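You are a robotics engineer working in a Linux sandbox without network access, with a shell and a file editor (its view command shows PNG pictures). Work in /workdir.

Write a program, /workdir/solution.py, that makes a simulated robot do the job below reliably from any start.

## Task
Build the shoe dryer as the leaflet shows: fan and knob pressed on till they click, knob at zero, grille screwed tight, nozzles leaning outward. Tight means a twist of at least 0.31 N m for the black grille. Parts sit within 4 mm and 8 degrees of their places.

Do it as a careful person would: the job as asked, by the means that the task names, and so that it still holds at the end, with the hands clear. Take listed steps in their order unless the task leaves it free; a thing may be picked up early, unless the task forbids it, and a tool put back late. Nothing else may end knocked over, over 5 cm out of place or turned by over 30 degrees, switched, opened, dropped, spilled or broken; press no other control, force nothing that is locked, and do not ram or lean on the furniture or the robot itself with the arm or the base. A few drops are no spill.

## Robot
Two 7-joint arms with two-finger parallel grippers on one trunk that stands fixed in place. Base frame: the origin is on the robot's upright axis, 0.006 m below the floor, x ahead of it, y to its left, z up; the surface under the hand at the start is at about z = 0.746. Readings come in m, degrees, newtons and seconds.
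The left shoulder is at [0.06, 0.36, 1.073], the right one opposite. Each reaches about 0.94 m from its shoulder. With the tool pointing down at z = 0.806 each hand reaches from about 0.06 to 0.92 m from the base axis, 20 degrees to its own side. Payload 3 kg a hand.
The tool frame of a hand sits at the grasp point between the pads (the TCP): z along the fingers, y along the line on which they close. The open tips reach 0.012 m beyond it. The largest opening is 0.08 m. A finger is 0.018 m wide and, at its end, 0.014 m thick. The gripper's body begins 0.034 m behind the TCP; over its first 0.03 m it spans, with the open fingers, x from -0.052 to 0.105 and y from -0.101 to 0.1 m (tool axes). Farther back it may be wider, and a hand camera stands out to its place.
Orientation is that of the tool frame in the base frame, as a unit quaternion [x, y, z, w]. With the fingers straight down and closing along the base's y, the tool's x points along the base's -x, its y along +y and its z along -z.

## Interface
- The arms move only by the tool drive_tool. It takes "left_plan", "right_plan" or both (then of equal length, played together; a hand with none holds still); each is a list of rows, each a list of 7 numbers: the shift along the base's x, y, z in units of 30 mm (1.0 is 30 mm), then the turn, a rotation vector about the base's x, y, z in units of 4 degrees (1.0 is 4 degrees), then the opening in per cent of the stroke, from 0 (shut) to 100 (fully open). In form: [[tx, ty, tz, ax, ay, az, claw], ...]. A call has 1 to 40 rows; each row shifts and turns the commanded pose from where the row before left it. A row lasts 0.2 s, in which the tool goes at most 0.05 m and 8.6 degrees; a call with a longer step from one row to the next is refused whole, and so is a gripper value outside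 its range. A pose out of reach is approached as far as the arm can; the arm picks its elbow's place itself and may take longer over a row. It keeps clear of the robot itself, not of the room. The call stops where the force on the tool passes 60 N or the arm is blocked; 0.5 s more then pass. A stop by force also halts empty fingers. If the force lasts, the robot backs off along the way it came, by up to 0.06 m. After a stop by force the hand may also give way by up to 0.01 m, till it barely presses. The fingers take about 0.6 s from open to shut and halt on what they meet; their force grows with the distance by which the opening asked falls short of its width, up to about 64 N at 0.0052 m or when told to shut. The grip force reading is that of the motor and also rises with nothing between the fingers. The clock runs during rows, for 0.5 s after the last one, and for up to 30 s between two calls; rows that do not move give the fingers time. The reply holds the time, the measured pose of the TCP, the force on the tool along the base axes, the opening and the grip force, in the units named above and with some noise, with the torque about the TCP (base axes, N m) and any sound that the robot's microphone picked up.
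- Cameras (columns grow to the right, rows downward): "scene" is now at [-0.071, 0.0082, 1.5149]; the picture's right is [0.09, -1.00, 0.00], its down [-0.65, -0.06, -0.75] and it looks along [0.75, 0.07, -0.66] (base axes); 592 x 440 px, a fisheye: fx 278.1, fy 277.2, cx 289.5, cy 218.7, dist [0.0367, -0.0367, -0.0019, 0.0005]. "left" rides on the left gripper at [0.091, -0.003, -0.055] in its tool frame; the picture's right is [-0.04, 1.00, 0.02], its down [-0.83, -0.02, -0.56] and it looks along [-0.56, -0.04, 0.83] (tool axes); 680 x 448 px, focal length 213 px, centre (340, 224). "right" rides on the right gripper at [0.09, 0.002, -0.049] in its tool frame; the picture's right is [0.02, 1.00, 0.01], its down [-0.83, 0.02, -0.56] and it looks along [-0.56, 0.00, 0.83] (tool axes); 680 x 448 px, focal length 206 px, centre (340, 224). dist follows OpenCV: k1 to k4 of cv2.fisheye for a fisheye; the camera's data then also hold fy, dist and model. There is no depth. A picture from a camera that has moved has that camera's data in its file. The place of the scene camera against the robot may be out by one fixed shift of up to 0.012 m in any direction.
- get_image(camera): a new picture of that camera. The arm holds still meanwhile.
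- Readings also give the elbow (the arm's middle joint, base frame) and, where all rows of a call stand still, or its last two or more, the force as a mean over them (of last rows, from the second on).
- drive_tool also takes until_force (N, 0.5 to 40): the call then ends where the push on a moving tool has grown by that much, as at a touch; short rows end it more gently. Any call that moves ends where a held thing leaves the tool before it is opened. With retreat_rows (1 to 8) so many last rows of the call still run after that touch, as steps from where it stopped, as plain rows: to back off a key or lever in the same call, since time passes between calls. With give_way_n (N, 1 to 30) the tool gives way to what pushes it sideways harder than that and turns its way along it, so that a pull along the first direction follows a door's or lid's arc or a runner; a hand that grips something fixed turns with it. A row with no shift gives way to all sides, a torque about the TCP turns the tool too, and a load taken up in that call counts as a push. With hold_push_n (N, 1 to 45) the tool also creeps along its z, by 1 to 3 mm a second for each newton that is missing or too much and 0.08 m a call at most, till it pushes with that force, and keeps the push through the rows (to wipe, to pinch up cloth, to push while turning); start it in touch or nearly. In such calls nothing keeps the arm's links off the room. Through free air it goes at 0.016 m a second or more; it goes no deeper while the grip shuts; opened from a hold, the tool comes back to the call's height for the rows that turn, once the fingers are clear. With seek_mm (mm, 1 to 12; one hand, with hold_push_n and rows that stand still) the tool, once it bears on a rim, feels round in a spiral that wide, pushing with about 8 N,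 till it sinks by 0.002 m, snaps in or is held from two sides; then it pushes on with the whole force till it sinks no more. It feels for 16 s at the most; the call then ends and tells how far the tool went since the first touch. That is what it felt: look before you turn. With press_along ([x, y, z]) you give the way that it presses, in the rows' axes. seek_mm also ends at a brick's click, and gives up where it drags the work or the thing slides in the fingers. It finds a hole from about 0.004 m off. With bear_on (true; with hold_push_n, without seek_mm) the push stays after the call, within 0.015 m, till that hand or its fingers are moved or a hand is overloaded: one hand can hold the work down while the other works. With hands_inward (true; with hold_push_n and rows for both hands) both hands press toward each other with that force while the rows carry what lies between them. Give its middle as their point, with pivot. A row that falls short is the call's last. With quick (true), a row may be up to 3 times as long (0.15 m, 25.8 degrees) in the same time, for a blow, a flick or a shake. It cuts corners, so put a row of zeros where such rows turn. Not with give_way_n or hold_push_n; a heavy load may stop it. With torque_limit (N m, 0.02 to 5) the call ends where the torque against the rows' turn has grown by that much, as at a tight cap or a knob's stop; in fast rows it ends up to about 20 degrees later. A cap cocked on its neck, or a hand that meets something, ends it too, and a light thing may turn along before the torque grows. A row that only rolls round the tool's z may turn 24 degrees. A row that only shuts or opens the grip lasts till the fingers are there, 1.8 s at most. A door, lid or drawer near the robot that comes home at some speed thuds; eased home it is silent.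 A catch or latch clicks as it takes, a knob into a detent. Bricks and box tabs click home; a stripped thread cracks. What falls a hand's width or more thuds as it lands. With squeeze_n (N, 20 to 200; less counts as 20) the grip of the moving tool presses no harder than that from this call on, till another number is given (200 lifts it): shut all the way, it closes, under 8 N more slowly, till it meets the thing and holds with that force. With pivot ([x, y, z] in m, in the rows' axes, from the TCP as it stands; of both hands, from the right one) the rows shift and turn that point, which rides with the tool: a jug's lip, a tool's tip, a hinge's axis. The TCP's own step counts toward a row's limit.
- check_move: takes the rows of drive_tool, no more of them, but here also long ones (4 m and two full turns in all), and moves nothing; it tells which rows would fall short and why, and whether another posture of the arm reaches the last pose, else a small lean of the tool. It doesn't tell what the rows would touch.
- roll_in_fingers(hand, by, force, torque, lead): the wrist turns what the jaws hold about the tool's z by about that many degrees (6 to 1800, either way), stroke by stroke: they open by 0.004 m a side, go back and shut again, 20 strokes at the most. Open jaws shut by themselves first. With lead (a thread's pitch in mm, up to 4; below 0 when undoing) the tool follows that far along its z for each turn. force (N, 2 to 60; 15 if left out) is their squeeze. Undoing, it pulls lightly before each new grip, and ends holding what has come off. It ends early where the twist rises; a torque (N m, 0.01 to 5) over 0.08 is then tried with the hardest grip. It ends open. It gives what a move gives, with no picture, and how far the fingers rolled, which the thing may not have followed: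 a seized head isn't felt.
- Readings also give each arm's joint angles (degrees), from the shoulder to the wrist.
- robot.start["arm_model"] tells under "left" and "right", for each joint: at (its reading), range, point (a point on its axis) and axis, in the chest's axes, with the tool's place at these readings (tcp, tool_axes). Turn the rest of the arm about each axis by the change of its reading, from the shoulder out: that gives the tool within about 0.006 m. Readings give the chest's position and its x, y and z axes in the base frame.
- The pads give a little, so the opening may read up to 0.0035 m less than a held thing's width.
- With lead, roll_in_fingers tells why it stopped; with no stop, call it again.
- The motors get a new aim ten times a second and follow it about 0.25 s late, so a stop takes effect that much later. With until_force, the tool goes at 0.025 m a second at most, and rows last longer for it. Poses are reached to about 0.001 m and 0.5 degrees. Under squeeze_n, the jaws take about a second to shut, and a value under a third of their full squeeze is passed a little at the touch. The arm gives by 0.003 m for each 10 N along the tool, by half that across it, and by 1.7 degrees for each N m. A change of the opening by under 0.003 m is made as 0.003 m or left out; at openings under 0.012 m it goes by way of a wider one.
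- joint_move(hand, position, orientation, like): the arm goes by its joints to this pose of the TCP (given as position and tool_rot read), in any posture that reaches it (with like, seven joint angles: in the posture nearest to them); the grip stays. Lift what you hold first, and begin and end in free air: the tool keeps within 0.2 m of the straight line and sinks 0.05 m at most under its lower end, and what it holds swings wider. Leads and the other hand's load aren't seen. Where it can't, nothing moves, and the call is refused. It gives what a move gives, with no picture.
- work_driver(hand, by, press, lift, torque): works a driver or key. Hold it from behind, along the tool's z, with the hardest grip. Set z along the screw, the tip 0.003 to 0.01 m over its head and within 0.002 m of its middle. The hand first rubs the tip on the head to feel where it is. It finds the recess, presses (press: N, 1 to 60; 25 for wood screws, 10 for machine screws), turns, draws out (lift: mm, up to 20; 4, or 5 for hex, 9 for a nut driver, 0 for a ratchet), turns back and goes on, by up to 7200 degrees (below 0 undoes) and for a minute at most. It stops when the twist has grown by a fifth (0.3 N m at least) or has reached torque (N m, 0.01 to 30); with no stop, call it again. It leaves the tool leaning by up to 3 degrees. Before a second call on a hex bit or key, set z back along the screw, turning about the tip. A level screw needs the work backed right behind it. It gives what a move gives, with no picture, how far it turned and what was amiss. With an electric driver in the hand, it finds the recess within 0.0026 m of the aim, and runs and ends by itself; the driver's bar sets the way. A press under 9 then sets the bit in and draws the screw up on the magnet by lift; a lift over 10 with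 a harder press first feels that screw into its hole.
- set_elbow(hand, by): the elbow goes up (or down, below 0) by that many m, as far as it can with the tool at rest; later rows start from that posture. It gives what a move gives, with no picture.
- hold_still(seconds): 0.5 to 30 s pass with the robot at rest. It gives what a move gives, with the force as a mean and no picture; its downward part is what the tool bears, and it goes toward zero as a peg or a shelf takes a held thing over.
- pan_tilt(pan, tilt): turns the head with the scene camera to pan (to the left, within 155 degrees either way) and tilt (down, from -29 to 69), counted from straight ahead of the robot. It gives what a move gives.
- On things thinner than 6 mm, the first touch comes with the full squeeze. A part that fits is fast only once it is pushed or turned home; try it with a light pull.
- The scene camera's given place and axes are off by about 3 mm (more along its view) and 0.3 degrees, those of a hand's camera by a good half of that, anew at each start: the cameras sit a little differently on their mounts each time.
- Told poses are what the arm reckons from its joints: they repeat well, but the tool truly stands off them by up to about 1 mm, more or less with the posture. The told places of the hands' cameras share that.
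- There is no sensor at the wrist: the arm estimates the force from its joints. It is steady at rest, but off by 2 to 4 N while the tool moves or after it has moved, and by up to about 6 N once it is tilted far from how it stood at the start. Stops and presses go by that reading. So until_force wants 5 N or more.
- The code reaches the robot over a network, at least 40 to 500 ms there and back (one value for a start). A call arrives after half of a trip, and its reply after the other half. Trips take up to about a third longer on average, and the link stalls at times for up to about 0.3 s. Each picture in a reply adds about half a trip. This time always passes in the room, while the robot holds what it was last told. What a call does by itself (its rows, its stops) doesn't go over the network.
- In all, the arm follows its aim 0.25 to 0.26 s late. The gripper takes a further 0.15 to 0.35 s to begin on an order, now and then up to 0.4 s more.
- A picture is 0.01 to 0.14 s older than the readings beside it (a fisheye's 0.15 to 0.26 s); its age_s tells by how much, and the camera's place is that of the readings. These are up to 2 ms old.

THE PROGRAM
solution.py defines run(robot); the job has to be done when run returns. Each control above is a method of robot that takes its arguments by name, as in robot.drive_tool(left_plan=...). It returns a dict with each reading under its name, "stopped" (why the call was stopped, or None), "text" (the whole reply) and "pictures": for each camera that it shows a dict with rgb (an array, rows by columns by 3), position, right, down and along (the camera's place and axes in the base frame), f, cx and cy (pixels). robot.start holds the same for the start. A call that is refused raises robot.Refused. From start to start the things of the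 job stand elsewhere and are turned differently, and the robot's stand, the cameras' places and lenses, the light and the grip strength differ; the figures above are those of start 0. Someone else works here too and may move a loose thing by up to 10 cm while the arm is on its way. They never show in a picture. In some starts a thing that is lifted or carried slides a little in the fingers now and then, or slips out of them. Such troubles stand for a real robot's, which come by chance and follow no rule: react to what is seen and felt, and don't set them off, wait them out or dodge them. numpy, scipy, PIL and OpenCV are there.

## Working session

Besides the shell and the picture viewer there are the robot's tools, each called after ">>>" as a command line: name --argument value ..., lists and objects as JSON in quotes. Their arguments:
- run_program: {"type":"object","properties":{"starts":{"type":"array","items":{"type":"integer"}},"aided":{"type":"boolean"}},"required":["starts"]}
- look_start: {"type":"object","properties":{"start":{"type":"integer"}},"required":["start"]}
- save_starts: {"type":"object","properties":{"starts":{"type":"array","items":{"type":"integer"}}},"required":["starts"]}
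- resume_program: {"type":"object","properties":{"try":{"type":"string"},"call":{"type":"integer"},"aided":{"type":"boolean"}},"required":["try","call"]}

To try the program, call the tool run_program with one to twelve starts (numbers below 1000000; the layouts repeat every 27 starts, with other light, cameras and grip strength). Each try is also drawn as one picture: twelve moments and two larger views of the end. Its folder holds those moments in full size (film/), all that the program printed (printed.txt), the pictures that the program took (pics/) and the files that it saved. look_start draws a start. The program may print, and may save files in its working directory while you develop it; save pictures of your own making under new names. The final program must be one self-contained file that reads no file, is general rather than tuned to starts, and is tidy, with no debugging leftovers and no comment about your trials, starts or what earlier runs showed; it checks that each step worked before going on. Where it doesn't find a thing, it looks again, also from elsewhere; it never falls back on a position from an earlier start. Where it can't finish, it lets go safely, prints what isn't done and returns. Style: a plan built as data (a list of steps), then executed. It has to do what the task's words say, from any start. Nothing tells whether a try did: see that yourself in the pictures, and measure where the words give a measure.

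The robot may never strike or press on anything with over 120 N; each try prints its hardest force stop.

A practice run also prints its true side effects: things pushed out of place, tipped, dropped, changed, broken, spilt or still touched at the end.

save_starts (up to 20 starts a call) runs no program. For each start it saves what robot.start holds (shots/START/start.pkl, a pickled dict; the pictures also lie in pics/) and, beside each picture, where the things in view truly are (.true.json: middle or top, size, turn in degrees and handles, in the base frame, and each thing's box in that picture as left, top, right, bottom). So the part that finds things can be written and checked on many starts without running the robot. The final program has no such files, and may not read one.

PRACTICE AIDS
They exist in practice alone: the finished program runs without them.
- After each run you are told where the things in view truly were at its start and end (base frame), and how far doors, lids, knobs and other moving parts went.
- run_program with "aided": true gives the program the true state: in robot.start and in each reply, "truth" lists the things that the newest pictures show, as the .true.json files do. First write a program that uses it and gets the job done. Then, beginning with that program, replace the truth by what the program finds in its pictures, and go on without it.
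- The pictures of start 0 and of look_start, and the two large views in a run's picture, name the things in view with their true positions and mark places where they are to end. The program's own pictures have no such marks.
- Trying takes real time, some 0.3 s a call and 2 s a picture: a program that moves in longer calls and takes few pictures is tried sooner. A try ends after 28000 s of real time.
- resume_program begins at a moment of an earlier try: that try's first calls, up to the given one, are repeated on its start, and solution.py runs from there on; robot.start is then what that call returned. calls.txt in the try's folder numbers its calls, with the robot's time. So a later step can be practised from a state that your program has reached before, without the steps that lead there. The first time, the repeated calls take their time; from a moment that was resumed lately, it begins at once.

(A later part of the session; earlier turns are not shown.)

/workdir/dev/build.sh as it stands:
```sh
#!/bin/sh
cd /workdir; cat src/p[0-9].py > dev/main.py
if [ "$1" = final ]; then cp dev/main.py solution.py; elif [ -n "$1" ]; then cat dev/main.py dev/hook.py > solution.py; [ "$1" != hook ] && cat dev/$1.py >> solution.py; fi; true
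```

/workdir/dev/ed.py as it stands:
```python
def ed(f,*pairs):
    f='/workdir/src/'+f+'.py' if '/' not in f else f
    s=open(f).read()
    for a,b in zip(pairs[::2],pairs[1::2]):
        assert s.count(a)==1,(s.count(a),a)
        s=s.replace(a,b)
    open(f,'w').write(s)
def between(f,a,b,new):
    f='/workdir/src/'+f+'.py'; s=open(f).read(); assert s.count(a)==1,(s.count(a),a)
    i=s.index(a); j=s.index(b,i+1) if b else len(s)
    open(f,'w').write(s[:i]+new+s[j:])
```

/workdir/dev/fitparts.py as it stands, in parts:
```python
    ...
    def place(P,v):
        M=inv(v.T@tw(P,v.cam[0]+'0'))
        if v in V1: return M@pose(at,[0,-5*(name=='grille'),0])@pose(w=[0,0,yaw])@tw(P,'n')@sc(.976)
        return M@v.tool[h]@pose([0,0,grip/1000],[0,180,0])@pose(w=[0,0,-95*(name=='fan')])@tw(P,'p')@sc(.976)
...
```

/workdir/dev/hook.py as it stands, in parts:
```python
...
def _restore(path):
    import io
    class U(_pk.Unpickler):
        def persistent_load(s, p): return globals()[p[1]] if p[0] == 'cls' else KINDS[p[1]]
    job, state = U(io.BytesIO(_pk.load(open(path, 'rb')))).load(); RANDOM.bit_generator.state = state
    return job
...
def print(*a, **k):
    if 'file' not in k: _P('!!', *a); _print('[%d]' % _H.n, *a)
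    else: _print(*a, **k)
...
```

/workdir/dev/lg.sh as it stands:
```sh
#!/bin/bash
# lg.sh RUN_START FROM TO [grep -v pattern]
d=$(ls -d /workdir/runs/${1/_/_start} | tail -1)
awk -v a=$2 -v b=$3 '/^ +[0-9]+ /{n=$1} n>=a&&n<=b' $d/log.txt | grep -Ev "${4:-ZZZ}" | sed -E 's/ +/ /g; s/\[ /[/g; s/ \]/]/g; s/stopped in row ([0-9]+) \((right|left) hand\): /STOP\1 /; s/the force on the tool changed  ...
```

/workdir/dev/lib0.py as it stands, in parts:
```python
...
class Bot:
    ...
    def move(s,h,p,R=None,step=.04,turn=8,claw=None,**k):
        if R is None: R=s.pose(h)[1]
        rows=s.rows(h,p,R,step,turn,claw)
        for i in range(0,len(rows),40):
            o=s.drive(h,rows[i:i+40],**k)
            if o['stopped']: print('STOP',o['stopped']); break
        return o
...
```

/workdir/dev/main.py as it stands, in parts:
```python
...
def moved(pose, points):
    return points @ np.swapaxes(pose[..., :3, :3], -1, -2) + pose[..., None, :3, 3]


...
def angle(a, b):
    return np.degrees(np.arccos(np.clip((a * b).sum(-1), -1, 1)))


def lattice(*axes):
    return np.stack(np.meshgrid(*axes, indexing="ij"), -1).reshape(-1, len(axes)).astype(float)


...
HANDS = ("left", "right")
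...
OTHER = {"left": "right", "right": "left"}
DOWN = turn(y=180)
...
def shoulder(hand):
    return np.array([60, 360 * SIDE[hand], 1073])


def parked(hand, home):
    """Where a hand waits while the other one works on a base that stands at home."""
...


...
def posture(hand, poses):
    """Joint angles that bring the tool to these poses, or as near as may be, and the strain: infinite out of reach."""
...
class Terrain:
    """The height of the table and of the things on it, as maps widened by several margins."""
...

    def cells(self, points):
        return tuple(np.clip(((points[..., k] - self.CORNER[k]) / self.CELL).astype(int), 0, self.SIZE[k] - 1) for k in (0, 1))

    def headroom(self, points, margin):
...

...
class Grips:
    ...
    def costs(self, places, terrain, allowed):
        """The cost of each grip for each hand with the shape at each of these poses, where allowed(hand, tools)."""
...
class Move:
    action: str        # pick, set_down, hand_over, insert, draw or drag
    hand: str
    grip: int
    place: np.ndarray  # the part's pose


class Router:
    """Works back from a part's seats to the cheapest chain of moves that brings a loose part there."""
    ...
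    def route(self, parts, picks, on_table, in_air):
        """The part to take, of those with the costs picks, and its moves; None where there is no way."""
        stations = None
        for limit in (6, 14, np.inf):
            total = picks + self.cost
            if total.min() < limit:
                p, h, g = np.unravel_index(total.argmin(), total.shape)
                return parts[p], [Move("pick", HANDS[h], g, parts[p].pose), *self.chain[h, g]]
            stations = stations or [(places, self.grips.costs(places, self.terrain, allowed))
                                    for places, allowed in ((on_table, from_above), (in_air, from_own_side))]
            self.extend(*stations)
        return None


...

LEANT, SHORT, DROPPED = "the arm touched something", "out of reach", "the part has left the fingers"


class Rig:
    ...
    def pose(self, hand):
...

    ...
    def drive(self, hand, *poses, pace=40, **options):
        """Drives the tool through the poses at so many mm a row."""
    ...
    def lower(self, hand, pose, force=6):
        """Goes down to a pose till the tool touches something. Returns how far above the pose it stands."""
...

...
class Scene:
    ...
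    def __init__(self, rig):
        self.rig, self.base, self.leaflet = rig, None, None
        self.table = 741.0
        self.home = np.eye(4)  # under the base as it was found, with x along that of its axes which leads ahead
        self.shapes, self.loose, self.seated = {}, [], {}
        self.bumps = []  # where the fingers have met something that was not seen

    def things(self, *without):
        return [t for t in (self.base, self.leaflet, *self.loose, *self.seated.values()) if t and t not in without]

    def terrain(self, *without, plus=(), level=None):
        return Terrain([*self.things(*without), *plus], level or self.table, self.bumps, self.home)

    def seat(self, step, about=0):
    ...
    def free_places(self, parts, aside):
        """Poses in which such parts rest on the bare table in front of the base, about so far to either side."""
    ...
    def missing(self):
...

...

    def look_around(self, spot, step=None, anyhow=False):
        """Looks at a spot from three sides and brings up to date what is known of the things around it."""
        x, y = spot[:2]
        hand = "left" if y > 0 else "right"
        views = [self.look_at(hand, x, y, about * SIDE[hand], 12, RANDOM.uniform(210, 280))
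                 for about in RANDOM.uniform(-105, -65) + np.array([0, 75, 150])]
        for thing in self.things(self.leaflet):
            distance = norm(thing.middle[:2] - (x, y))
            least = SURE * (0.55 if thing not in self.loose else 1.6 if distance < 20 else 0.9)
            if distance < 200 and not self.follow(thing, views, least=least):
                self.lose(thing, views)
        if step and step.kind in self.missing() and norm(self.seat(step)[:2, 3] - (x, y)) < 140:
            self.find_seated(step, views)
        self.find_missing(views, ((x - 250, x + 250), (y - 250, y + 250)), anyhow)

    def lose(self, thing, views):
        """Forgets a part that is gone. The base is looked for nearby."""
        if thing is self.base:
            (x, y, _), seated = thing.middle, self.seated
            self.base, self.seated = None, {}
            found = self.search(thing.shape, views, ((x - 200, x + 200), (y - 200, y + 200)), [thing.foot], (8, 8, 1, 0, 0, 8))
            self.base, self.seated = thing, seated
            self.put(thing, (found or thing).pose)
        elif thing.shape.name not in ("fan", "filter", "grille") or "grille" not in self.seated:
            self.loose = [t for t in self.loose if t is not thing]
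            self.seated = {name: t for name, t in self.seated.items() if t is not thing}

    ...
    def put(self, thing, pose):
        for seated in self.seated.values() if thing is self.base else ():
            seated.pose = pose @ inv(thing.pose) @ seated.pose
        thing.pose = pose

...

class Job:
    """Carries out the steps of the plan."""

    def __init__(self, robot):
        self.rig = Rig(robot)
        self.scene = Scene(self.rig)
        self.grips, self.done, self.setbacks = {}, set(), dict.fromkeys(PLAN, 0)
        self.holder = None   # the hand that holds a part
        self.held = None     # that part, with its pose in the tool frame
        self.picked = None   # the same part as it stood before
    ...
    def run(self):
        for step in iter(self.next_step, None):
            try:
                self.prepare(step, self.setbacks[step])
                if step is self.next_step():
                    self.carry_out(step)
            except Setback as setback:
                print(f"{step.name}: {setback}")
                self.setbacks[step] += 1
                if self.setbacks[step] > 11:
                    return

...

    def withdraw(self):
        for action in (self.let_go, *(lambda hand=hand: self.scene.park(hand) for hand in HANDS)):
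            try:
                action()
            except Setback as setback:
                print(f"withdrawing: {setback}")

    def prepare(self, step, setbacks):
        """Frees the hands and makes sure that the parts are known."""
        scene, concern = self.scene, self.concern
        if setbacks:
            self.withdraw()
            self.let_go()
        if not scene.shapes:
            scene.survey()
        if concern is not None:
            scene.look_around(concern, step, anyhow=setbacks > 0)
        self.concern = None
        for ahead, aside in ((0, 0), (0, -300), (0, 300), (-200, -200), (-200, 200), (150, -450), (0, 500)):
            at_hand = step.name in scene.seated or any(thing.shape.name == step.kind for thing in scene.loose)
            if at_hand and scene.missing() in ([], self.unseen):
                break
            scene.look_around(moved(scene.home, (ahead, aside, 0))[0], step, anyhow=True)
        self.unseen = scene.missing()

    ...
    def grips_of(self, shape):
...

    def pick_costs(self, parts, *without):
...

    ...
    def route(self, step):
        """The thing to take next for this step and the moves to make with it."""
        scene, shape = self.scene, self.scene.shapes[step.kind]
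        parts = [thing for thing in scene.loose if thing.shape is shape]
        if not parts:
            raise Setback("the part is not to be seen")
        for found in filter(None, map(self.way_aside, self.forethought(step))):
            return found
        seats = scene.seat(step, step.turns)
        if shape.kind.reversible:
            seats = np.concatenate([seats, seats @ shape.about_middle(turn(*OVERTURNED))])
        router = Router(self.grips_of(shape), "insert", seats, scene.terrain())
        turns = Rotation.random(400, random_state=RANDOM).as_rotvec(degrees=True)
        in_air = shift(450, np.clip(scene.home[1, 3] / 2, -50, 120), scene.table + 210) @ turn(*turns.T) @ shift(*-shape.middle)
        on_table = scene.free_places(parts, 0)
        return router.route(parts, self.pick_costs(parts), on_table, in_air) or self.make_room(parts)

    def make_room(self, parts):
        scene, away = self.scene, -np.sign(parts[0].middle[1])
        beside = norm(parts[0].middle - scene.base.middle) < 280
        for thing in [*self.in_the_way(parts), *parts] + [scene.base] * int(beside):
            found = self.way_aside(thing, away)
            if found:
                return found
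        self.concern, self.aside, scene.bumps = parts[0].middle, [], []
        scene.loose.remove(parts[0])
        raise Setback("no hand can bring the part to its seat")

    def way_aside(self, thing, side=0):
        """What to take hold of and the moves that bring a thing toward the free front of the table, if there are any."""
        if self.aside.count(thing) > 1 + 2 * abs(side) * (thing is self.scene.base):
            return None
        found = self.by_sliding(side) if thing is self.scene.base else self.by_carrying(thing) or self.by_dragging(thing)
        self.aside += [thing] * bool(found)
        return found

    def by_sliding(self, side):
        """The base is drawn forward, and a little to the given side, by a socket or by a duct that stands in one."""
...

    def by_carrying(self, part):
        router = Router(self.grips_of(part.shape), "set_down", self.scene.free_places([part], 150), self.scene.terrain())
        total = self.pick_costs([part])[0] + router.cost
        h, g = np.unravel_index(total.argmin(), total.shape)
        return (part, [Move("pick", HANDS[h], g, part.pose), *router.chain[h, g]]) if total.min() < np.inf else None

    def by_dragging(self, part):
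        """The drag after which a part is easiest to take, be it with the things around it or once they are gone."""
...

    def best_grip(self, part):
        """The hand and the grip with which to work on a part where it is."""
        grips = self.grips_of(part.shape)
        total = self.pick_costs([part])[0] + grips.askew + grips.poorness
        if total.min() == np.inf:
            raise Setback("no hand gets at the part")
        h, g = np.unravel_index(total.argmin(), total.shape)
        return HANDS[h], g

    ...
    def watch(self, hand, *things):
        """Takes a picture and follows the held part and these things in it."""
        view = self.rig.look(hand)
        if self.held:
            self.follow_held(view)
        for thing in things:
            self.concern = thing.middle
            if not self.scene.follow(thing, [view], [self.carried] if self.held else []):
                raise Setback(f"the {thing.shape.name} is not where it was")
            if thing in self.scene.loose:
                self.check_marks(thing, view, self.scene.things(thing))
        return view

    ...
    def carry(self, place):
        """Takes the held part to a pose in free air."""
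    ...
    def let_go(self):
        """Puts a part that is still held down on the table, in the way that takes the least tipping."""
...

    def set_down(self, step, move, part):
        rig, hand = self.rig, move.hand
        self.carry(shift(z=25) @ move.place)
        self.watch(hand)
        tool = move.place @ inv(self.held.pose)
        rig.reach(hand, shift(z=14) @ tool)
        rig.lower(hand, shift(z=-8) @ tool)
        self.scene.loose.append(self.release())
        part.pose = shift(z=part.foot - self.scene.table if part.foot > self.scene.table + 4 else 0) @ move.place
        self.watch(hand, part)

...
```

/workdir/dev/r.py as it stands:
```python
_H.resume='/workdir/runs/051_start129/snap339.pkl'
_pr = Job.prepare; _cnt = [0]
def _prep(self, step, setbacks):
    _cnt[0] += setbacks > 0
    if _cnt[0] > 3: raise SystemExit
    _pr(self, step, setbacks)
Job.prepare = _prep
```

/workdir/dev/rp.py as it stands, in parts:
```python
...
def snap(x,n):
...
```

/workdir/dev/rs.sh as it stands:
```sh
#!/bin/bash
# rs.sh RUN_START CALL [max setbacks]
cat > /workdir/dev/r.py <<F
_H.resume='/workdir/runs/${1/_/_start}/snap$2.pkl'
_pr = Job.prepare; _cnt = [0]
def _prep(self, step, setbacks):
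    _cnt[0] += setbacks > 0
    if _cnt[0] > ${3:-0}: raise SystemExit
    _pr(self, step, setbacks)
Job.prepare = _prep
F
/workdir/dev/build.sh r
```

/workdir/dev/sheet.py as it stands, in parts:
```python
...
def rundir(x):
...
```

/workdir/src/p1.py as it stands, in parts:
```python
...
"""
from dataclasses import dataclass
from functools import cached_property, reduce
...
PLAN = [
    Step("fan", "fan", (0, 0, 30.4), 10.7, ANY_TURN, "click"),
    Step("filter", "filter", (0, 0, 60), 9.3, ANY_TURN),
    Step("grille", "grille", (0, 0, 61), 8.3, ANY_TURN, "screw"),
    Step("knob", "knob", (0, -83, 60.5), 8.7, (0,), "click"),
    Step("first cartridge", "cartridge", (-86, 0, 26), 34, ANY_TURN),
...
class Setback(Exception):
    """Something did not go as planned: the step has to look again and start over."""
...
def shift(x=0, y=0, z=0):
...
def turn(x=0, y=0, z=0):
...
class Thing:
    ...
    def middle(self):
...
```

```bash
cd /workdir/dev && cp -r ../src ../src_bak_058 && cat > e1.py <<'E'
from ed import *
ed('p1','from dataclasses import dataclass','from copy import copy\nfrom dataclasses import dataclass')
ed('p3','''    def cells(self, points):
''','''    def swept(self):
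        """The terrain as it stands in the way of hands that come together from the sides."""
        other = copy(self)
        other.maps = {margin: cv2.dilate(heights, np.ones((21, 161))) for margin, heights in self.maps.items()}
        return other

    def cells(self, points):
''','''            stations = stations or [(places, self.grips.costs(places, self.terrain, allowed))
                                    for places, allowed in ((on_table, from_above), (in_air, from_own_side))]
''','''            stations = stations or [(on_table, self.grips.costs(on_table, self.terrain, from_above)),
                                    (in_air, self.grips.costs(in_air, self.terrain.swept(), from_own_side))]
''')
ed('p4','''        self.bumps = []  # where the fingers have met something that was not seen
''','''        self.bumps = []      # where the fingers have met something that was not seen
        self.astray = False  # whether the base has left its place, so that the dryer may stand anywhere
''','''        return Terrain([*self.things(*without), *plus], level or self.table, self.bumps, self.home)
''','''        level = max(thing.top for thing in self.things()) if self.astray else level or self.table
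        return Terrain([*self.things(*without), *plus], level, self.bumps, self.home)
''','''    def look_around(self, spot, step=None, anyhow=False):
''','''    def look_around(self, spot, step=None, anyhow=False, hand=None):
''','''        hand = "left" if y > 0 else "right"
''','''        hand = hand or ("left" if y > 0 else "right")
''','''            self.put(thing, (found or thing).pose)
''','''            if found:
                self.put(thing, found.pose)
''','''        for seated in self.seated.values() if thing is self.base else ():
            seated.pose = pose @ inv(thing.pose) @ seated.pose
''','''        if thing is self.base:
            self.astray = False
            for seated in self.seated.values():
                seated.pose = pose @ inv(thing.pose) @ seated.pose
''','''                self.setbacks[step] += 1
''','''                self.scene.astray |= STRUCK in str(setback) and bool(self.scene.shapes)
                self.setbacks[step] += 1
''','''LEANT, SHORT, DROPPED = "the arm touched something", "out of reach", "the part has left the fingers"
''','''LEANT, STRUCK, SHORT = "the arm touched something", "passed its limit", "out of reach"
DROPPED = "the part has left the fingers"
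''','''    def withdraw(self):
        for action in (self.let_go, *(lambda''','''    def find_base(self):
        """Looks for a base that has left its place, while a hand that holds a part waits aside."""
        scene = self.scene
        if scene.astray and self.held:
            self.carry(parked(self.holder, scene.home) @ self.held.pose)
        for _ in range(3):
            if scene.astray:
                scene.look_around(scene.base.middle, hand=OTHER.get(self.holder))
        scene.astray = False

    def withdraw(self):
        for action in (self.find_base, self.let_go, *(lambda''','''                raise Setback(f"the {thing.shape.name} is not where it was")
''','''                self.scene.astray = thing is self.scene.base
                raise Setback(f"the {thing.shape.name} is not where it was")
''','''        in_air = shift(450, np.clip(scene.home[1, 3] / 2, -50, 120), scene.table + 210) @ turn(*turns.T) @ shift(*-shape.middle)
''','''        heights = np.linspace(scene.table + 210, max(scene.table + 210, *(t.top + 90 for t in scene.things())), len(turns))
        in_air = shift(450, np.clip(scene.home[1, 3] / 2, -50, 120), heights) @ turn(*turns.T) @ shift(*-shape.middle)
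''')
E
python3 e1.py; ./build.sh; grep -n "def shift" -A6 ../src/p1.py; cat > t1.py <<'E'
from rp import *
import re
for f in sorted(glob.glob('/workdir/runs/0[45]*_start*/log.txt')):
    call=None
    for l in open(f):
        if l.startswith('== STEP'): call=int(l.split('call ')[1].split()[0]); name=re.match(r'== STEP (.*) \d+ call',l).group(1); first=True
        if 'ROUTE' in l:
            if 'hand_over' in l and first and ('nozzle' in name or 'short' in name):
                x=f.split('/')[3].replace('_start','_')
                try: j=snap(x,call)
                except Exception as e: print(x,e); continue
                j.scene.astray=False
                step=[s for s in PLAN if s.name==name][0]; t=time.time()
                try:
                    p,ms=j.route(step)
                    print(x,call,name,'base x %.0f'%j.scene.base.middle[0],[(m.action,m.hand,int(m.grip),round(Thing(p.shape,m.place).middle[2]-j.scene.table)) for m in ms],'%.0fs'%(time.time()-t),flush=True)
                except Setback as e: print(x,call,name,e)
            first=False
E
timeout 560 python3 t1.py
```

```text
70:def shift(x=0, y=0, z=0):
71-    return frame(np.stack(np.broadcast_arrays(x, y, z, 0, 0, 0), -1))
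72-
73-
74-def turn(x=0, y=0, z=0):
75-    return frame(np.stack(np.broadcast_arrays(0, 0, 0, x, y, z), -1))
76-
043_61 737 second short duct base x 718 [('pick', 'right', 1093, 18), ('hand_over', 'left', 23, 304), ('insert', 'left', 23, 96)] 22s
046_102 728 second low nozzle the part is not to be seen
046_102 785 second low nozzle the part is not to be seen
046_102 810 second low nozzle base x 648 [('pick', 'right', 306, 26), ('hand_over', 'left', 53, 318), ('insert', 'left', 53, 164)] 10s
046_107 665 second low nozzle the part is not to be seen
046_93 510 second short duct base x 627 [('pick', 'right', 1235, 13), ('hand_over', 'left', 113, 263), ('insert', 'left', 113, 93)] 21s
046_93 603 second short duct the part is not to be seen
046_95 572 second low nozzle base x 658 [('pick', 'left', 286, 17), ('hand_over', 'right', 17, 337), ('insert', 'right', 17, 168)] 10s
046_95 668 second low nozzle the part is not to be seen
046_98 636 second short duct base x 699 [('pick', 'right', 1255, 13), ('hand_over', 'left', 160, 330), ('insert', 'left', 160, 93)] 20s
046_99 451 second short duct base x 617 [('pick', 'right', 1233, 14), ('hand_over', 'left', 158, 328), ('insert', 'left', 158, 95)] 22s
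049_104 926 second low nozzle base x 658 [('pick', 'right', 324, 26), ('hand_over', 'left', 46, 289), ('insert', 'left', 46, 169)] 11s
049_83 747 first low nozzle base x 704 [('pick', 'left', 333, 17), ('hand_over', 'right', 61, 306), ('insert', 'right', 61, 161)] 10s
051_120 487 second short duct base x 631 [('pick', 'right', 1230, 14), ('hand_over', 'left', 114, 220), ('insert', 'left', 114, 93)] 20s
051_121 535 second short duct base x 634 [('pick', 'right', 1236, 13), ('hand_over', 'left', 158, 362), ('insert', 'left', 158, 96)] 22s
051_122 770 second low nozzle base x 659 [('pick', 'left', 289, 16), ('hand_over', 'right', 16, 364), ('insert', 'right', 16, 167)] 9s
051_126 479 second short duct base x 618 [('pick', 'right', 1139, 17), ('hand_over', 'left', 734, 372), ('insert', 'left', 734, 95)] 22s
058_1008 502 second low nozzle base x 632 [('pick', 'left', 301, 17), ('hand_over', 'right', 55, 353), ('insert', 'right', 55, 163)] 7s
058_1008 1316 first short duct base x 468 [('pick', 'right', 289, 31), ('insert', 'right', 289, 95)] 6s
058_1008 1671 first short duct no hand can bring the part to its seat
058_1008 1818 first short duct base x 469 [('pick', 'left', 825, 30), ('set_down', 'left', 825, 38)] 24s
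058_1022 729 second low nozzle base x 658 [('pick', 'right', 275, 24), ('hand_over', 'left', 46, 349), ('insert', 'left', 46, 169)] 10s
058_1022 753 second low nozzle the part is not to be seen
058_1065 599 second short duct base x 631 [('pick', 'right', 1187, 18), ('hand_over', 'left', 752, 324), ('insert', 'left', 752, 93)] 20s
058_1067 590 second low nozzle base x 660 [('pick', 'left', 289, 14), ('hand_over', 'right', 16, 308), ('insert', 'right', 16, 167)] 10s
```

```bash
cd /workdir/dev && grep -c astray ../src/p4.py && ./rs.sh 058_1008 502 3 && ls -la ../solution.py
```

```text
8
-rw-r--r-- 1 agent agent 106860 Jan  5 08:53 ../solution.py
```

>>> resume_program --try "058_start1008" --call 502

```text
start 1008: the program ran to its end; ended at 778 s after 64 calls; force stops 0; side effects: none; picture: runs/059_start1008/film.png
truly, at the start (base frame, m): shoe dryer base middle [0.632, 0.213, 0.788], turned 1.0 degrees; short black duct middle [0.766, 0.022, 0.795], turned -43.0 degrees; teal nozzle middle [0.759, 0.55, 0.806], turned 100.0 degrees; short black duct middle [0.682, -0.239, 0.763], turned 174.0 degrees; teal nozzle middle [0.608, 0.648, 0.766], turned 93.0 degrees; long white duct middle [0.792, -0.072, 0.823], turned 154.0 degrees; teal nozzle middle [0.777, 0.448, 0.806], turned -80.0 degrees; long white duct middle [0.703, -0.082, 0.823], turned 108.0 degrees; teal nozzle middle [0.709, 0.436, 0.806], turned -80.0 degrees; yellow charcoal cartridge middle [0.634, -0.14, 0.781], turned -92.0 degrees; yellow charcoal cartridge middle [0.572, -0.137, 0.781], turned -92.0 degrees; blue filter middle [0.502, 0.514, 0.763], turned 26.0 degrees; white fan wheel middle [0.605, -0.034, 0.77], turned -92.0 degrees; black grille middle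 [0.616, 0.403, 0.774], turned -152.0 degrees; orange timer knob middle [0.613, 0.514, 0.765], turned 45.0 degrees; duct board middle [0.679, -0.075, 0.759], turned -92.0 degrees
truly, at the end (base frame, m): shoe dryer base middle [0.632, 0.213, 0.788], turned 1.0 degrees; short black duct middle [0.552, 0.14, 0.844], turned 1.0 degrees; teal nozzle middle [0.725, 0.287, 0.969], turned 1.0 degrees; short black duct middle [0.715, 0.143, 0.844], turned 1.0 degrees; teal nozzle middle [0.539, 0.139, 0.912], turned -179.0 degrees; long white duct middle [0.712, 0.287, 0.873], turned 1.0 degrees; teal nozzle middle [0.728, 0.142, 0.912], turned 1.0 degrees; long white duct middle [0.548, 0.283, 0.873], turned -179.0 degrees; teal nozzle middle [0.536, 0.283, 0.969], turned -179.0 degrees; yellow charcoal cartridge middle [0.713, 0.215, 0.798], turned -96.0 degrees; yellow charcoal cartridge middle [0.55, 0.212, 0.798], turned -101.0 degrees; blue filter middle [0.632, 0.214, 0.813], turned 4.0 degrees; black grille middle [0.632, 0.213, 0.823], turned 116.0 degrees; orange timer knob middle [0.633, 0.135, 0.815], turned -1.0 degrees
[566] The shoe dryer is built.
[566] time 778.2 cpu 12
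```

```bash
cd /workdir/dev && ./rs.sh 058_1008 549 4 && cat >> r.py <<'E'
_pr2 = Job.prepare; _once=[1]
def _prep2(self, step, setbacks):
    if _once: self.scene.astray = bool(_once.pop())
    _pr2(self, step, setbacks)
Job.prepare = _prep2
E
./build.sh r
```

```text
(no output)
```

>>> resume_program --try "058_start1008" --call 549

```text
start 1008: the program ran to its end; ended at 1004 s after 151 calls; force stops 0; side effects: none; picture: runs/060_start1008/film.png
truly, at the start (base frame, m): shoe dryer base middle [0.632, 0.213, 0.788], turned 1.0 degrees; short black duct middle [0.766, 0.022, 0.795], turned -43.0 degrees; teal nozzle middle [0.759, 0.55, 0.806], turned 100.0 degrees; short black duct middle [0.682, -0.239, 0.763], turned 174.0 degrees; teal nozzle middle [0.608, 0.648, 0.766], turned 93.0 degrees; long white duct middle [0.792, -0.072, 0.823], turned 154.0 degrees; teal nozzle middle [0.777, 0.448, 0.806], turned -80.0 degrees; long white duct middle [0.703, -0.082, 0.823], turned 108.0 degrees; teal nozzle middle [0.709, 0.436, 0.806], turned -80.0 degrees; yellow charcoal cartridge middle [0.634, -0.14, 0.781], turned -92.0 degrees; yellow charcoal cartridge middle [0.572, -0.137, 0.781], turned -92.0 degrees; blue filter middle [0.502, 0.514, 0.763], turned 26.0 degrees; white fan wheel middle [0.605, -0.034, 0.77], turned -92.0 degrees; black grille middle [0.616, 0.403, 0.774], turned -152.0 degrees; orange timer knob middle [0.613, 0.514, 0.765], turned 45.0 degrees; duct board middle [0.679, -0.075, 0.759], turned -92.0 degrees
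truly, at the end (base frame, m): shoe dryer base middle [0.638, 0.152, 0.788], turned 23.0 degrees; short black duct middle [0.592, 0.053, 0.844], turned 25.0 degrees; teal nozzle middle [0.697, 0.256, 0.969], turned 23.0 degrees; short black duct middle [0.742, 0.118, 0.844], turned 23.0 degrees; teal nozzle middle [0.58, 0.047, 0.912], turned -155.0 degrees; long white duct middle [0.684, 0.251, 0.873], turned 23.0 degrees; teal nozzle middle [0.754, 0.123, 0.912], turned 23.0 degrees; long white duct middle [0.535, 0.186, 0.873], turned -157.0 degrees; teal nozzle middle [0.523, 0.18, 0.969], turned -157.0 degrees; yellow charcoal cartridge middle [0.713, 0.185, 0.798], turned -74.0 degrees; yellow charcoal cartridge middle [0.563, 0.12, 0.798], turned -79.0 degrees; blue filter middle [0.638, 0.153, 0.813], turned 26.0 degrees; black grille middle [0.638, 0.152, 0.823], turned 138.0 degrees; orange timer knob middle [0.67, 0.08, 0.815], turned 21.0 degrees
[552] withdrawing: the part has left the fingers
[623] second low nozzle: the part has left the fingers
[700] The shoe dryer is built.
[700] time 1003.5 cpu 32
```

```bash
cd /workdir/dev && W=150 ./lg.sh 060_1008 549 626 | grep -v "follow \(fan\|filter\|grille\|knob\|cartridge\|long\|short\)" | cut -c1-150
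```

```text
 550 t752 R carry/travel/drive 7 [0.6 -0.8 154.6] -> [524.1 140.7 1124.9] F [0.8 1. -1.3] Tz -0.24 w41.0 E2
 551 t754 R carry/travel/drive 5 [0.3 -177. 5.4] -> [524.7 -36.9 1129.6] F [-0.1 -0.6 -0.9] Tz -0.19 w31.0 E1 heard: thud STOP5 the held thing left th
!! withdrawing: the part has left the fingers
 553 t758 R fly/travel/drive 5 [-77.3 -162.8 14.] -> [448. -199.5 1143.3] F [0.7 0.2 -0.2] Tz -0.16 w0.0 E17
 554 t760 R fly/travel/drive 5 [-107.6 -110.4 -47.4] -> [340.3 -309.7 1096.3] F [1. -0.5 0.4] Tz -0.24 w0.0 E52
 555 t762 R withdraw/park/straighten joint 1 [0 0 0] hand=right position=[0.34, -0.31, 1.09] orientation=[0.0, 1.0, 0.0, 6.123233995736766e-17] like=[
 556 t764 L fly/travel/drive 6 [163.9 -88.2 29.1] -> [504.1 436.7 1119.] F [0.7 0.8 0.7] Tz -0.03 w80.0 E119
 557 t765 L fly/travel/raise_elbow set_e 1 [0 0 0] hand=left by=0.02077549778962316 -> [504.4 436.2 1119.] F [-0.3 1.2 0.6] Tz -0.04 w80.0 E65
 558 t767 L fly/travel/drive 6 [129.6 -174.5 -18.5] -> [633.1 261.5 1100.8] F [0.2 0.8 1.2] Tz -0.07 w80.0 E11
 559 img left look_around/look_at/look
 560 t770 L fly/travel/drive 10 [-54.2 -31.8 -11.7] -> [579.2 230.4 1089.1] F [0.4 1.5 1.4] Tz -0.06 w80.0 E18
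 561 img left look_around/look_at/look
 562 t773 L fly/travel/drive 10 [22.9 -63.2 1.1] -> [601.8 166.8 1089.5] F [0.4 0.4 0.2] Tz -0.15 w80.0 E3
 563 img left look_around/look_at/look
 follow base 0.09 [0. 0. 0. 0. 0. 0.] LOST
 search base (array([638.4, 152.4, 790.7]), '')
 follow nozzle 0.58 [-0.2 -0.4 -1.6 -0.1 0.2 -0.4] 
 follow nozzle 0.57 [0.1 -0.3 -0.8 -0. -0.8 0.3] 
 follow nozzle 0.6 [-0.3 -0.1 -1.1 -0.1 -0.2 -0.6] 
 search nozzle (array([400.8, 185. , 766.6]), '')
 ROUTE nozzle [400.8 185. 766.6] pick right g246 lean31 set_down right g246 lean31
 564 t794 L fly/travel/drive 5 [-52. 172.3 22.1] -> [550.1 339.1 1111.6] F [0.9 0.2 -0.1] Tz 0.03 w80.0 E28
 565 t795 L fly/travel/drive 4 [-97.6 121.6 0.1] -> [452.5 460.6 1112.] F [0.9 -1.1 0.9] Tz -0.03 w80.0 E84
 566 t796 L fly/travel/drive 4 [-112.5 64.4 -18.7] -> [339. 525.1 1092.9] F [1.7 -0.5 0.1] Tz 0.1 w80.0 E137
 567 t798 L fly/travel/raise_elbow set_e 1 [0 0 0] hand=left by=0.022977505605387024 -> [339.8 524.7 1093.4] F [0.3 0.1 0.7] Tz -0.02 w80.0 E56
 568 t801 L approach/park/straighten joint 1 [0 0 0] hand=left position=[0.34, 0.5251734596580465, 1.09] orientation=[0.0, 1.0, 0.0, 6.123233995736766
 569 t803 R approach/travel/drive 4 [70.3 74.8 8.1] -> [410. -236. 1098.2] F [-1.4 0.9 0.3] Tz -0.1 w43.0 E13
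 570 t804 R approach/travel/drive 4 [56.4 123.3 -34.4] -> [466.1 -111.9 1063.5] F [-0.5 0.8 1.8] Tz -0.03 w43.0 E7
 571 t806 R approach/travel/drive 4 [4.9 145. -27.2] -> [471. 33.5 1036.7] F [-0.3 0.1 -0.2] Tz -0.05 w43.0 E21
 572 t808 R approach/travel/drive 5 [-60.1 129.2 -28.7] -> [410.9 162.1 1008.5] F [0.2 1.3 -0.5] Tz 0.02 w43.0 E42
 573 t809 R travel/reach/drive 6 [0.1 0.1 -167.5] -> [411.4 162. 841.1] F [0.6 1.7 0.4] Tz -0.34 w43.0 E52
 574 img right approach/watch/look
 follow nozzle 0.65 [-0.3 -0.4 -0.4 0.5 -0.1 0.1] 
 575 t810 R approach/reach/drive 1 [-0.6 -0.3 -17.3] -> [410.6 161.7 823.4] F [1. 0.4 1.3] Tz -0.08 w43.0 E53
 576 t813 R approach/lower/drive 11 [0.3 0.2 -51.1] until_force=6 -> [410.5 161.2 772.7] F [1.7 -0.9 2.1] Tz -0.19 w43.0 E52
 short 0.3
 577 img right approach/watch/look
 follow nozzle 0.69 [0.3 -0.4 -0.3 0.2 -0.9 0.6] 
 578 t814 R take_hold/reach/drive 1 [0.5 -0.1 -0.5] -> [411. 161.3 771.8] F [1.6 2.2 -0.2] Tz -0.37 w43.0 E52
 580 t817 R take_hold/close_on/grip 1 [0. 0. 0.] -> [411. 161.5 772.] F [1.5 2.2 -0.1] Tz -0.36 w33.5 E52
 581 img right lifts_alone/watch/look
 held nozzle 0.78 0.63 [0. -0.2 0.1 0.4 -0. 0.3] 
 582 t819 R lifts_alone/reach/drive 3 [-0.2 -0.1 17.] -> [410.8 161.3 789.3] F [1.1 1.2 0.6] Tz -0.26 w33.5 E52
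 584 img right lifts_alone/watch/look
 held nozzle 0.76 0.44 [-0.2 0.2 -0.1 0.2 0. -0.1] 
 LOAD -0.6 stays 0.50 nozzle free foot 0.8 []
 585 t823 R carry/travel/drive 9 [-0.1 -0.2 220.1] -> [411.5 161.1 1009.8] F [0.9 0.3 -0.3] Tz -0.09 w33.5 E40
 586 t825 R carry/travel/drive 4 [-34.1 -74.6 0.1] -> [376.5 86.5 1009.7] F [-0.2 0.3 -1.1] Tz -0.12 w33.5 E31
 587 t827 R carry/travel/drive 9 [-49.7 -80.1 -213.1] -> [327.4 6.7 797.1] F [0.3 -1.5 -0.9] Tz -0.12 w33.5 E47
 588 img right set_down/watch/look
 held nozzle 0.79 0.56 [-0.3 -0. -0.3 0.1 0. -0.1] 
 589 t828 R set_down/reach/drive 1 [-0.2 -0.4 -11.2] -> [326.9 7. 785.8] F [1.7 -1.4 -2.8] Tz -0.24 w33.5 E48
 590 t830 R set_down/lower/drive 5 [-0. -0.2 -22.1] until_force=6 -> [327.4 6.9 772.3] F [0.4 -0.9 0.3] Tz -0.22 w33.5 E49 STOP5 force
 short 9.0
 591 t831 R set_down/release/bear 1 [-0.1 0. 0.8] -> [327. 6.9 773.1] F [-0.5 -0.6 -0.7] Tz -0.16 w33.5 E49
 592 t831 R set_down/release/bear 1 [-0.2 0.1 0.5] -> [327. 7. 773.1] F [-0.6 -0.5 -0.6] Tz -0.16 w33.5 E49
 593 t832 R set_down/release/bear 1 [-0.2 0.1 0.6] -> [327.1 6.8 774.2] F [-0.5 -1.5 -2.1] Tz -0.19 w33.5 E49
 594 t834 R release/lift_off/grip 1 [0. 0. 0.] -> [326.2 6.7 774.2] F [1.5 -0.8 -2.3] Tz -0.31 w43.5 E50
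 595 t835 R lift_off/back_out/drive 6 [-0.1 -0.5 68.2] -> [326.1 6.3 842.6] F [0.4 -0.9 -1.8] Tz 0.06 w43.5 E40
 596 img right set_down/watch/look
 follow nozzle 0.63 [-4.2 2.8 -0.1 0.1 -0.4 -2.6] 
 ROUTE nozzle [337.9 29.7 765.4] pick left g236 lean34 hand_over right g54 lean93 insert right g54 lean5
 597 t840 R fly/travel/drive 4 [-0.4 -0.1 97.] -> [325.6 5.6 939.5] F [0. -1.5 -0.7] Tz -0.36 w43.5 E23
 598 t841 R fly/travel/drive 4 [56.9 -98. 33.3] -> [383.4 -92.3 973.2] F [0.4 -1.3 -1.7] Tz -0.1 w43.5 E4
 599 t844 R fly/travel/drive 4 [-1.2 -123. 84.4] -> [382.3 -213.6 1057.7] F [-0.6 -2. -0.9] Tz -0.21 w43.5 E18
 600 t845 R fly/travel/drive 3 [-41.9 -95.3 32.6] -> [340.3 -308.9 1089.7] F [0.3 0.5 -0.4] Tz -0.19 w43.5 E1
 601 t847 R approach/park/straighten joint 1 [0 0 0] hand=right position=[0.34, -0.31, 1.09] orientation=[0.0, 1.0, 0.0, 6.123233995736766e-17] like=[
 602 t849 L approach/travel/drive 4 [73.3 -87.2 -35.2] -> [413.2 438.7 1054.9] F [-0.6 -0.1 0.8] Tz 0.11 w43.0 E102
 603 t850 L approach/travel/raise_elbow set_e 1 [0 0 0] hand=left by=0.014787362088005239 -> [412.2 438.7 1055.] F [0.1 0.4 0.9] Tz 0.02 w43.0 E62
 604 t852 L approach/travel/drive 4 [40.5 -137.1 0.1] -> [452.7 300.8 1055.] F [-0.5 0.4 1.] Tz -0.17 w43.0 E17
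 605 t854 L approach/travel/drive 5 [-26.4 -156.8 -1.] -> [427.6 144.7 1054.1] F [-0.2 -0.2 1.] Tz 0.09 w43.0 E4
 606 t856 L approach/travel/drive 8 [-103.1 -135.5 -207.4] -> [324.6 8.5 846.3] F [-0.5 -0.3 0.4] Tz -0.08 w43.0 E21
 607 t857 L travel/reach/drive 1 [-0.1 0.1 -7.2] -> [324.7 9. 839.1] F [0.9 0.5 0.3] Tz -0.07 w43.0 E23
 608 img left approach/watch/look
 follow nozzle 0.58 [-0.3 0.4 -0. -0.1 -0.1 -0.1] 
 609 t859 L approach/reach/drive 1 [-0.4 0.3 -16.9] -> [323.3 8.7 822.4] F [0.6 0.6 -0.2] Tz -0.1 w43.0 E21
 610 t862 L approach/lower/drive 11 [0.5 -0.1 -51.2] until_force=6 -> [323.5 8.2 770.9] F [-0.2 0.2 0.1] Tz 0.04 w43.0 E26
 short -0.4
 611 img left approach/watch/look
 follow nozzle 0.62 [-0. 0. -0.2 -0. -0.3 0.1] 
 612 t863 L take_hold/reach/drive 1 [0.2 0.3 -0.1] -> [323.4 8.6 770.8] F [-0.1 0.1 -0.2] Tz 0.01 w43.0 E25
 613 t864 L take_hold/reach/drive 1 [0.2 0.1 0.1] -> [323.3 8.4 770.9] F [-0.2 0.1 -0.1] Tz 0.02 w43.0 E25
 614 t864 L take_hold/reach/drive 1 [0.2 0.2 0.] -> [323.6 9.5 770.7] F [-0.5 0. 0.7] Tz -0.03 w43.0 E25
 616 t868 L take_hold/close_on/grip 1 [0. 0. 0.] -> [323.9 9.1 770.7] F [0. -0.1 0.6] Tz 0.0 w33.5 E24
 617 img left lifts_alone/watch/look
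 held nozzle 0.64 0.62 [-0.1 -0.6 -0.1 -0.3 0. -0.2] 
 618 t869 L lifts_alone/reach/drive 3 [-0.2 -0.1 16.8] -> [323.8 9. 788.3] F [0.6 0.2 0.4] Tz -0.07 w33.5 E24
 620 img left lifts_alone/watch/look
 held nozzle 0.62 0.61 [-0.1 -0.1 -0. -0. 0. -0.2] 
 LOAD 0.0 stays 0.34 nozzle free foot 0.1 []
 621 t874 L carry/travel/drive 13 [44.6 104. 213.5] -> [368.8 112.7 1001.6] F [-0.1 0.6 -0.4] Tz -0.15 w33.5 E4
 622 t877 L carry/travel/drive 11 [25.5 62.1 -0.1] -> [388.6 168.6 1001.2] F [0.5 -0.7 0.] Tz -0.05 w0.0 E8 heard: thud, thud STOP10 the held thing le
!! second low nozzle: the part has left the fingers
== STEP second low nozzle 2 call 623 t 876.7 cpu 25
 624 t880 L fly/travel/drive 5 [23.7 180.2 47.3] -> [412.2 348.9 1048.6] F [-0.8 0.4 0.] Tz 0.01 w0.0 E34
 625 t882 L fly/travel/drive 5 [-72.3 176.3 41.5] -> [339.7 525.4 1089.7] F [-0.7 1.7 -0.3] Tz 0.03 w0.0 E72
 626 t884 L withdraw/park/straighten joint 1 [0 0 0] hand=left position=[0.34, 0.5251734596580465, 1.09] orientation=[0.0, 1.0, 0.0, 6.123233995736766
```

```bash
cd /workdir/dev && cat lie.py | head -30; cat > e1.py <<'E'
from ed import *
ed('p4','''            self.withdraw()
            self.let_go()
''','''            self.withdraw()
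            self.find_base()
            self.let_go()
''','''        found = self.by_sliding(side) if thing is self.scene.base else self.by_carrying(thing) or self.by_dragging(thing)
''','''        if thing is self.scene.base:
            found = self.by_sliding(side)
        else:
            found = self.by_carrying(thing) or self.by_dragging(thing) or self.by_raking(thing)
''','''    def by_carrying(self, part):
        router = Router(self.grips_of(part.shape), "set_down", self.scene.free_places([part], 150), self.scene.terrain())
        total = self.pick_costs([part])[0] + router.cost
        h, g = np.unravel_index(total.argmin(), total.shape)
        return (part, [Move("pick", HANDS[h], g, part.pose), *router.chain[h, g]]) if total.min() < np.inf else None
''','''    def in_one_grip(self, part, action, places, terrain):
        router = Router(self.grips_of(part.shape), action, places, terrain)
        total = self.pick_costs([part])[0] + router.cost
        h, g = np.unravel_index(total.argmin(), total.shape)
        return (part, [Move("pick", HANDS[h], g, part.pose), *router.chain[h, g]]) if total.min() < np.inf else None

    def by_carrying(self, part):
        return self.in_one_grip(part, "set_down", self.scene.free_places([part], 150), self.scene.terrain())
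''','''    def best_grip(self, part):
''','''    def by_raking(self, part):
        """A part beyond reach is drawn in with the far end of a long one."""
        scene, outward = self.scene, min((part.middle - shoulder(hand) for hand in HANDS), key=norm)
        rakes = [thing for thing in scene.loose if thing.top > scene.table + 90 and thing is not part]
        heading = turn(z=np.degrees(np.arctan2(outward[1], outward[0])))
        beyond, lean, about = lattice((35, 50, 65, 95), (30, 45, 60), range(0, 360, 90)).T
        poses = shift(*part.middle) @ heading @ shift(beyond) @ turn(y=-lean) @ turn(z=about)
        terrain = scene.terrain(plus=[Thing(thing.shape, shift(*STROKE * share * heading[:3, 0]) @ thing.pose)
                                      for thing in scene.things(part, scene.leaflet) for share in (0.33, 0.67, 1)])
        for rake in sorted(rakes, key=lambda thing: -thing.top) if norm(outward) > 900 else ():
            skins = moved(poses, rake.shape.skin[:600])
            rise = 4 - terrain.headroom(skins, 6)
            places = (shift(z=rise) @ poses)[skins[..., 2].min(1) + rise < part.top - 12]
            found = len(places) and self.in_one_grip(rake, "rake", places, terrain)
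            if found:
                return found
        return None

    def best_grip(self, part):
''','''    def set_down(self, step, move, part):
''','''    def rake(self, step, move, part):
        """Lowers the held part behind another one and draws it toward the shoulder."""
        rig, hand = self.rig, move.hand
        inward = (shoulder(hand) - move.place[:3, 3])[:2]
        self.carry(shift(z=40) @ move.place)
        self.watch(hand)
        rig.lower(hand, move.place @ inv(self.held.pose))
        rig.drive(hand, shift(*STROKE * inward / norm(inward)) @ rig.pose(hand), pace=3, until_force=15)
        self.let_go()
        self.scene.look_around(move.place[:2, 3] + STROKE * inward / norm(inward), anyhow=True)

    def set_down(self, step, move, part):
''','''class Job:
''','''STROKE = 80  # of a rake


class Job:
''')
E
python3 e1.py; ./build.sh; grep -n "STEP\|!!\|ROUTE" ../runs/058_start1006/log.txt | sed -n 10,24p;  grep -n "STEP\|!!\|ROUTE" ../runs/049_start105/log.txt | sed -n 12,28p
```

```text
from why import *
def load(x,kind):
    ks=sorted(int(f.split('snap')[1][:-4]) for f in glob.glob(rundir(x)+'/snap*.pkl'))
    n=int([l for l in open(rundir(x)+'/printed.txt') if 'no hand can' in l][1].split(']')[0][1:]); a=max(k for k in ks if k<n)
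    R=records(x,n); ns=[m for m in range(a+1,n+1) if R[m][0]=='get_image']; j=snap(x,n); sc=j.scene
    vs=[view(R,m,j) for m in ns]; X,Y,_=j.concern; sc.find_missing(vs,((X-200,X+200),(Y-200,Y+200)),True)
    return j,[t for t in sc.loose if t.shape.name==kind][-1],vs,ns
if __name__=='__main__':
  ims=[];lab=[]
  for x,kind in (('051_117','short duct'),('051_129','long duct')):
    j,p,vs,ns=load(x,kind); sc=j.scene; g=j.grips_of(p.shape)
    print(x,np.round(p.pose,2).tolist(),p.foot-sc.table,p.top-sc.table)
    t=sc.terrain(p,level=min(p.foot,sc.table+8)); why(j,p.pose,t,g)
    print('pick',j.pick_costs([p]).min(2),'pokes',[(t.cost(h,pokes(p),np.zeros(168))<np.inf).sum() for h in HANDS])
    st=j.next_step(); why(j,sc.seat(st,st.turns),sc.terrain(),g)
    ims+=[draw(v,[p]) for v in vs[:2]]; lab+=ns[:2]
  sheet(ims,2,'a',lab)
368:  ROUTE cartridge [ 702.8 -261.8  772.2] pick right g148 lean0 set_down right g148 lean0
406:  ROUTE cartridge [452.8 129.2 766. ] pick left g67 lean0 insert left g67 lean0
450:== STEP second cartridge 0 call 331 t 486.3 cpu 75
451:!! second cartridge: no hand can bring the part to its seat
452:== STEP second cartridge 1 call 331 t 486.3 cpu 80
471:!! second cartridge: no hand can bring the part to its seat
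472:== STEP second cartridge 2 call 346 t 514.9 cpu 86
492:!! second cartridge: no hand can bring the part to its seat
493:== STEP second cartridge 3 call 362 t 545.0 cpu 92
513:!! second cartridge: no hand can bring the part to its seat
514:== STEP second cartridge 4 call 378 t 577.2 cpu 98
534:!! second cartridge: no hand can bring the part to its seat
535:== STEP second cartridge 5 call 394 t 608.8 cpu 103
555:!! second cartridge: no hand can bring the part to its seat
556:== STEP second cartridge 6 call 410 t 638.2 cpu 108
376:  ROUTE cartridge [866.8 -32.4 780.4] pick right g253 lean30 set_down right g253 lean30
416:  ROUTE cartridge [400.6 258.8 772.3] pick left g95 lean10 insert left g95 lean10
462:== STEP first long duct 0 call 332 t 453.4 cpu 125
463:  ROUTE long duct [828.3  57.7 825.5] pick left g17 lean10 insert left g17 lean10
501:== STEP second long duct 0 call 357 t 485.7 cpu 130
502:!! second long duct: no hand can bring the part to its seat
503:== STEP second long duct 1 call 357 t 485.7 cpu 147
519:!! second long duct: no hand can bring the part to its seat
520:== STEP second long duct 2 call 371 t 526.7 cpu 156
540:!! second long duct: no hand can bring the part to its seat
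541:== STEP second long duct 3 call 389 t 564.0 cpu 164
560:!! second long duct: no hand can bring the part to its seat
561:== STEP second long duct 4 call 406 t 599.8 cpu 172
580:!! second long duct: no hand can bring the part to its seat
581:== STEP second long duct 5 call 423 t 638.6 cpu 180
600:!! second long duct: no hand can bring the part to its seat
601:== STEP second long duct 6 call 440 t 674.6 cpu 186
```

```bash
cd /workdir/dev && cat > t1.py <<'E'
from rp import *
for x,c in (('058_1006',331),('049_105',332),('049_105',357)):
    j=_restore(rundir(x)+f'/snap{c}.pkl'); j.__dict__.setdefault("setbacks",dict.fromkeys(PLAN,0)); s=j.scene; s.astray=False
    if len(s.missing()):
        ks=sorted(int(f.split('snap')[1][:-4]) for f in glob.glob(rundir(x)+'/snap*.pkl')); o=snap(x,max(k for k in ks if k<c)).scene
        far=max(o.loose,key=lambda t:t.middle[0]); far.shape=s.shapes[far.shape.name]; s.loose.append(far)
    far=max(s.loose,key=lambda t:t.middle[0]); print(x,c,far.shape.name,far.middle,s.base.middle,s.leaflet.pose[:3,3],[(t.shape.name,t.middle.round()) for t in s.loose])
    t=time.time(); f=j.by_raking(far); print(time.time()-t)
    if f:
        p,ms=f; g=j.grips_of(p.shape)
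        for m in ms: T=m.place@g.poses[m.grip]; print(p.shape.name,m.action,m.hand,m.grip,m.place[:3,3],angle(m.place[:3,2],np.array([0,0,1.])),T[:3,3],angle(T[:3,2],DOWN[:3,2]),posture(m.hand,T))
E
python3 t1.py
```

```text
Traceback (most recent call last):
  File "/workdir/dev/t1.py", line 3, in <module>
    j=_restore(rundir(x)+f'/snap{c}.pkl'); j.__dict__.setdefault("setbacks",dict.fromkeys(PLAN,0)); s=j.scene; s.astray=False
      ^^^^^^^^
NameError: name '_restore' is not defined
```

```bash
cd /workdir/dev && grep -c "by_raking" ../src/p4.py && sed -i "s/j=_restore(rundir(x)+f'\/snap{c}.pkl');/j=snap(x,c);/" t1.py && python3 t1.py
```

```text
2
058_1006 331 cartridge [ 969.15 -309.56  754.06] [719.13 124.85 782.63] [924.53 311.33 747.5 ] [('nozzle', array([836., 487., 801.])), ('nozzle', array([741., 486., 800.])), ('nozzle', array([737., 343., 800.])), ('nozzle', array([839., 331., 800.])), ('long duct', array([ 847., -194.,  817.])), ('long duct', array([903., -79., 817.])), ('short duct', array([799., -99., 789.])), ('short duct', array([ 833., -280.,  788.])), ('cartridge', array([ 969., -310.,  754.]))]
2.2318899631500244
long duct pick right 751 [ 846.67 -193.79  749.88] 1.2074182697257333e-06 [ 846.15 -193.77  878.09] 5.000000398287932 (array([12.17, 59.79, 54.66, -1.34, 60.69, 14.09]), array(0.1))
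long duct rake right 751 [1004.1  -307.63  760.23] 29.999999999999964 [ 940.55 -311.15  871.52] 24.999999999999943 (array([   3.18,   73.84,   37.04,    0.  ,   44.12, -180.  ]), array(1.37))
049_105 332 long duct [949.84 253.56 759.49] [664.43 305.42 789.55] [830.42 531.44 751.29] [('nozzle', array([669., 524., 808.])), ('nozzle', array([641., 651., 806.])), ('nozzle', array([717., 709., 808.])), ('nozzle', array([732., 553., 808.])), ('long duct', array([950., 254., 759.])), ('long duct', array([828.,  58., 825.])), ('short duct', array([743.,  52., 796.])), ('short duct', array([716., 133., 797.]))]
2.2373507022857666
long duct pick left 792 [828.27  57.7  757.45] 5.853177225625916e-06 [827.77  59.69 887.52] 20.000005316347263 (array([-18.41,  60.75,  53.87, -20.31,  55.96,  67.31]), array(0.28))
long duct rake left 792 [999.49 247.63 768.04] 45.00000000000001 [909.61 258.38 861.46] 25.000000000000036 (array([ -6.82,  62.74,  59.1 ,   0.  ,  33.16, 180.  ]), array(0.46))
049_105 357 long duct [949.84 253.56 759.49] [664.95 304.18 789.36] [830.42 531.44 751.29] [('nozzle', array([669., 524., 808.])), ('nozzle', array([641., 651., 806.])), ('nozzle', array([717., 709., 808.])), ('nozzle', array([732., 553., 808.])), ('short duct', array([743.,  52., 796.])), ('short duct', array([716., 133., 797.])), ('long duct', array([950., 254., 759.]))]
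1.3321576118469238
```

```bash
cd /workdir/dev && ./rs.sh 058_1006 331 4
```

```text
(no output)
```

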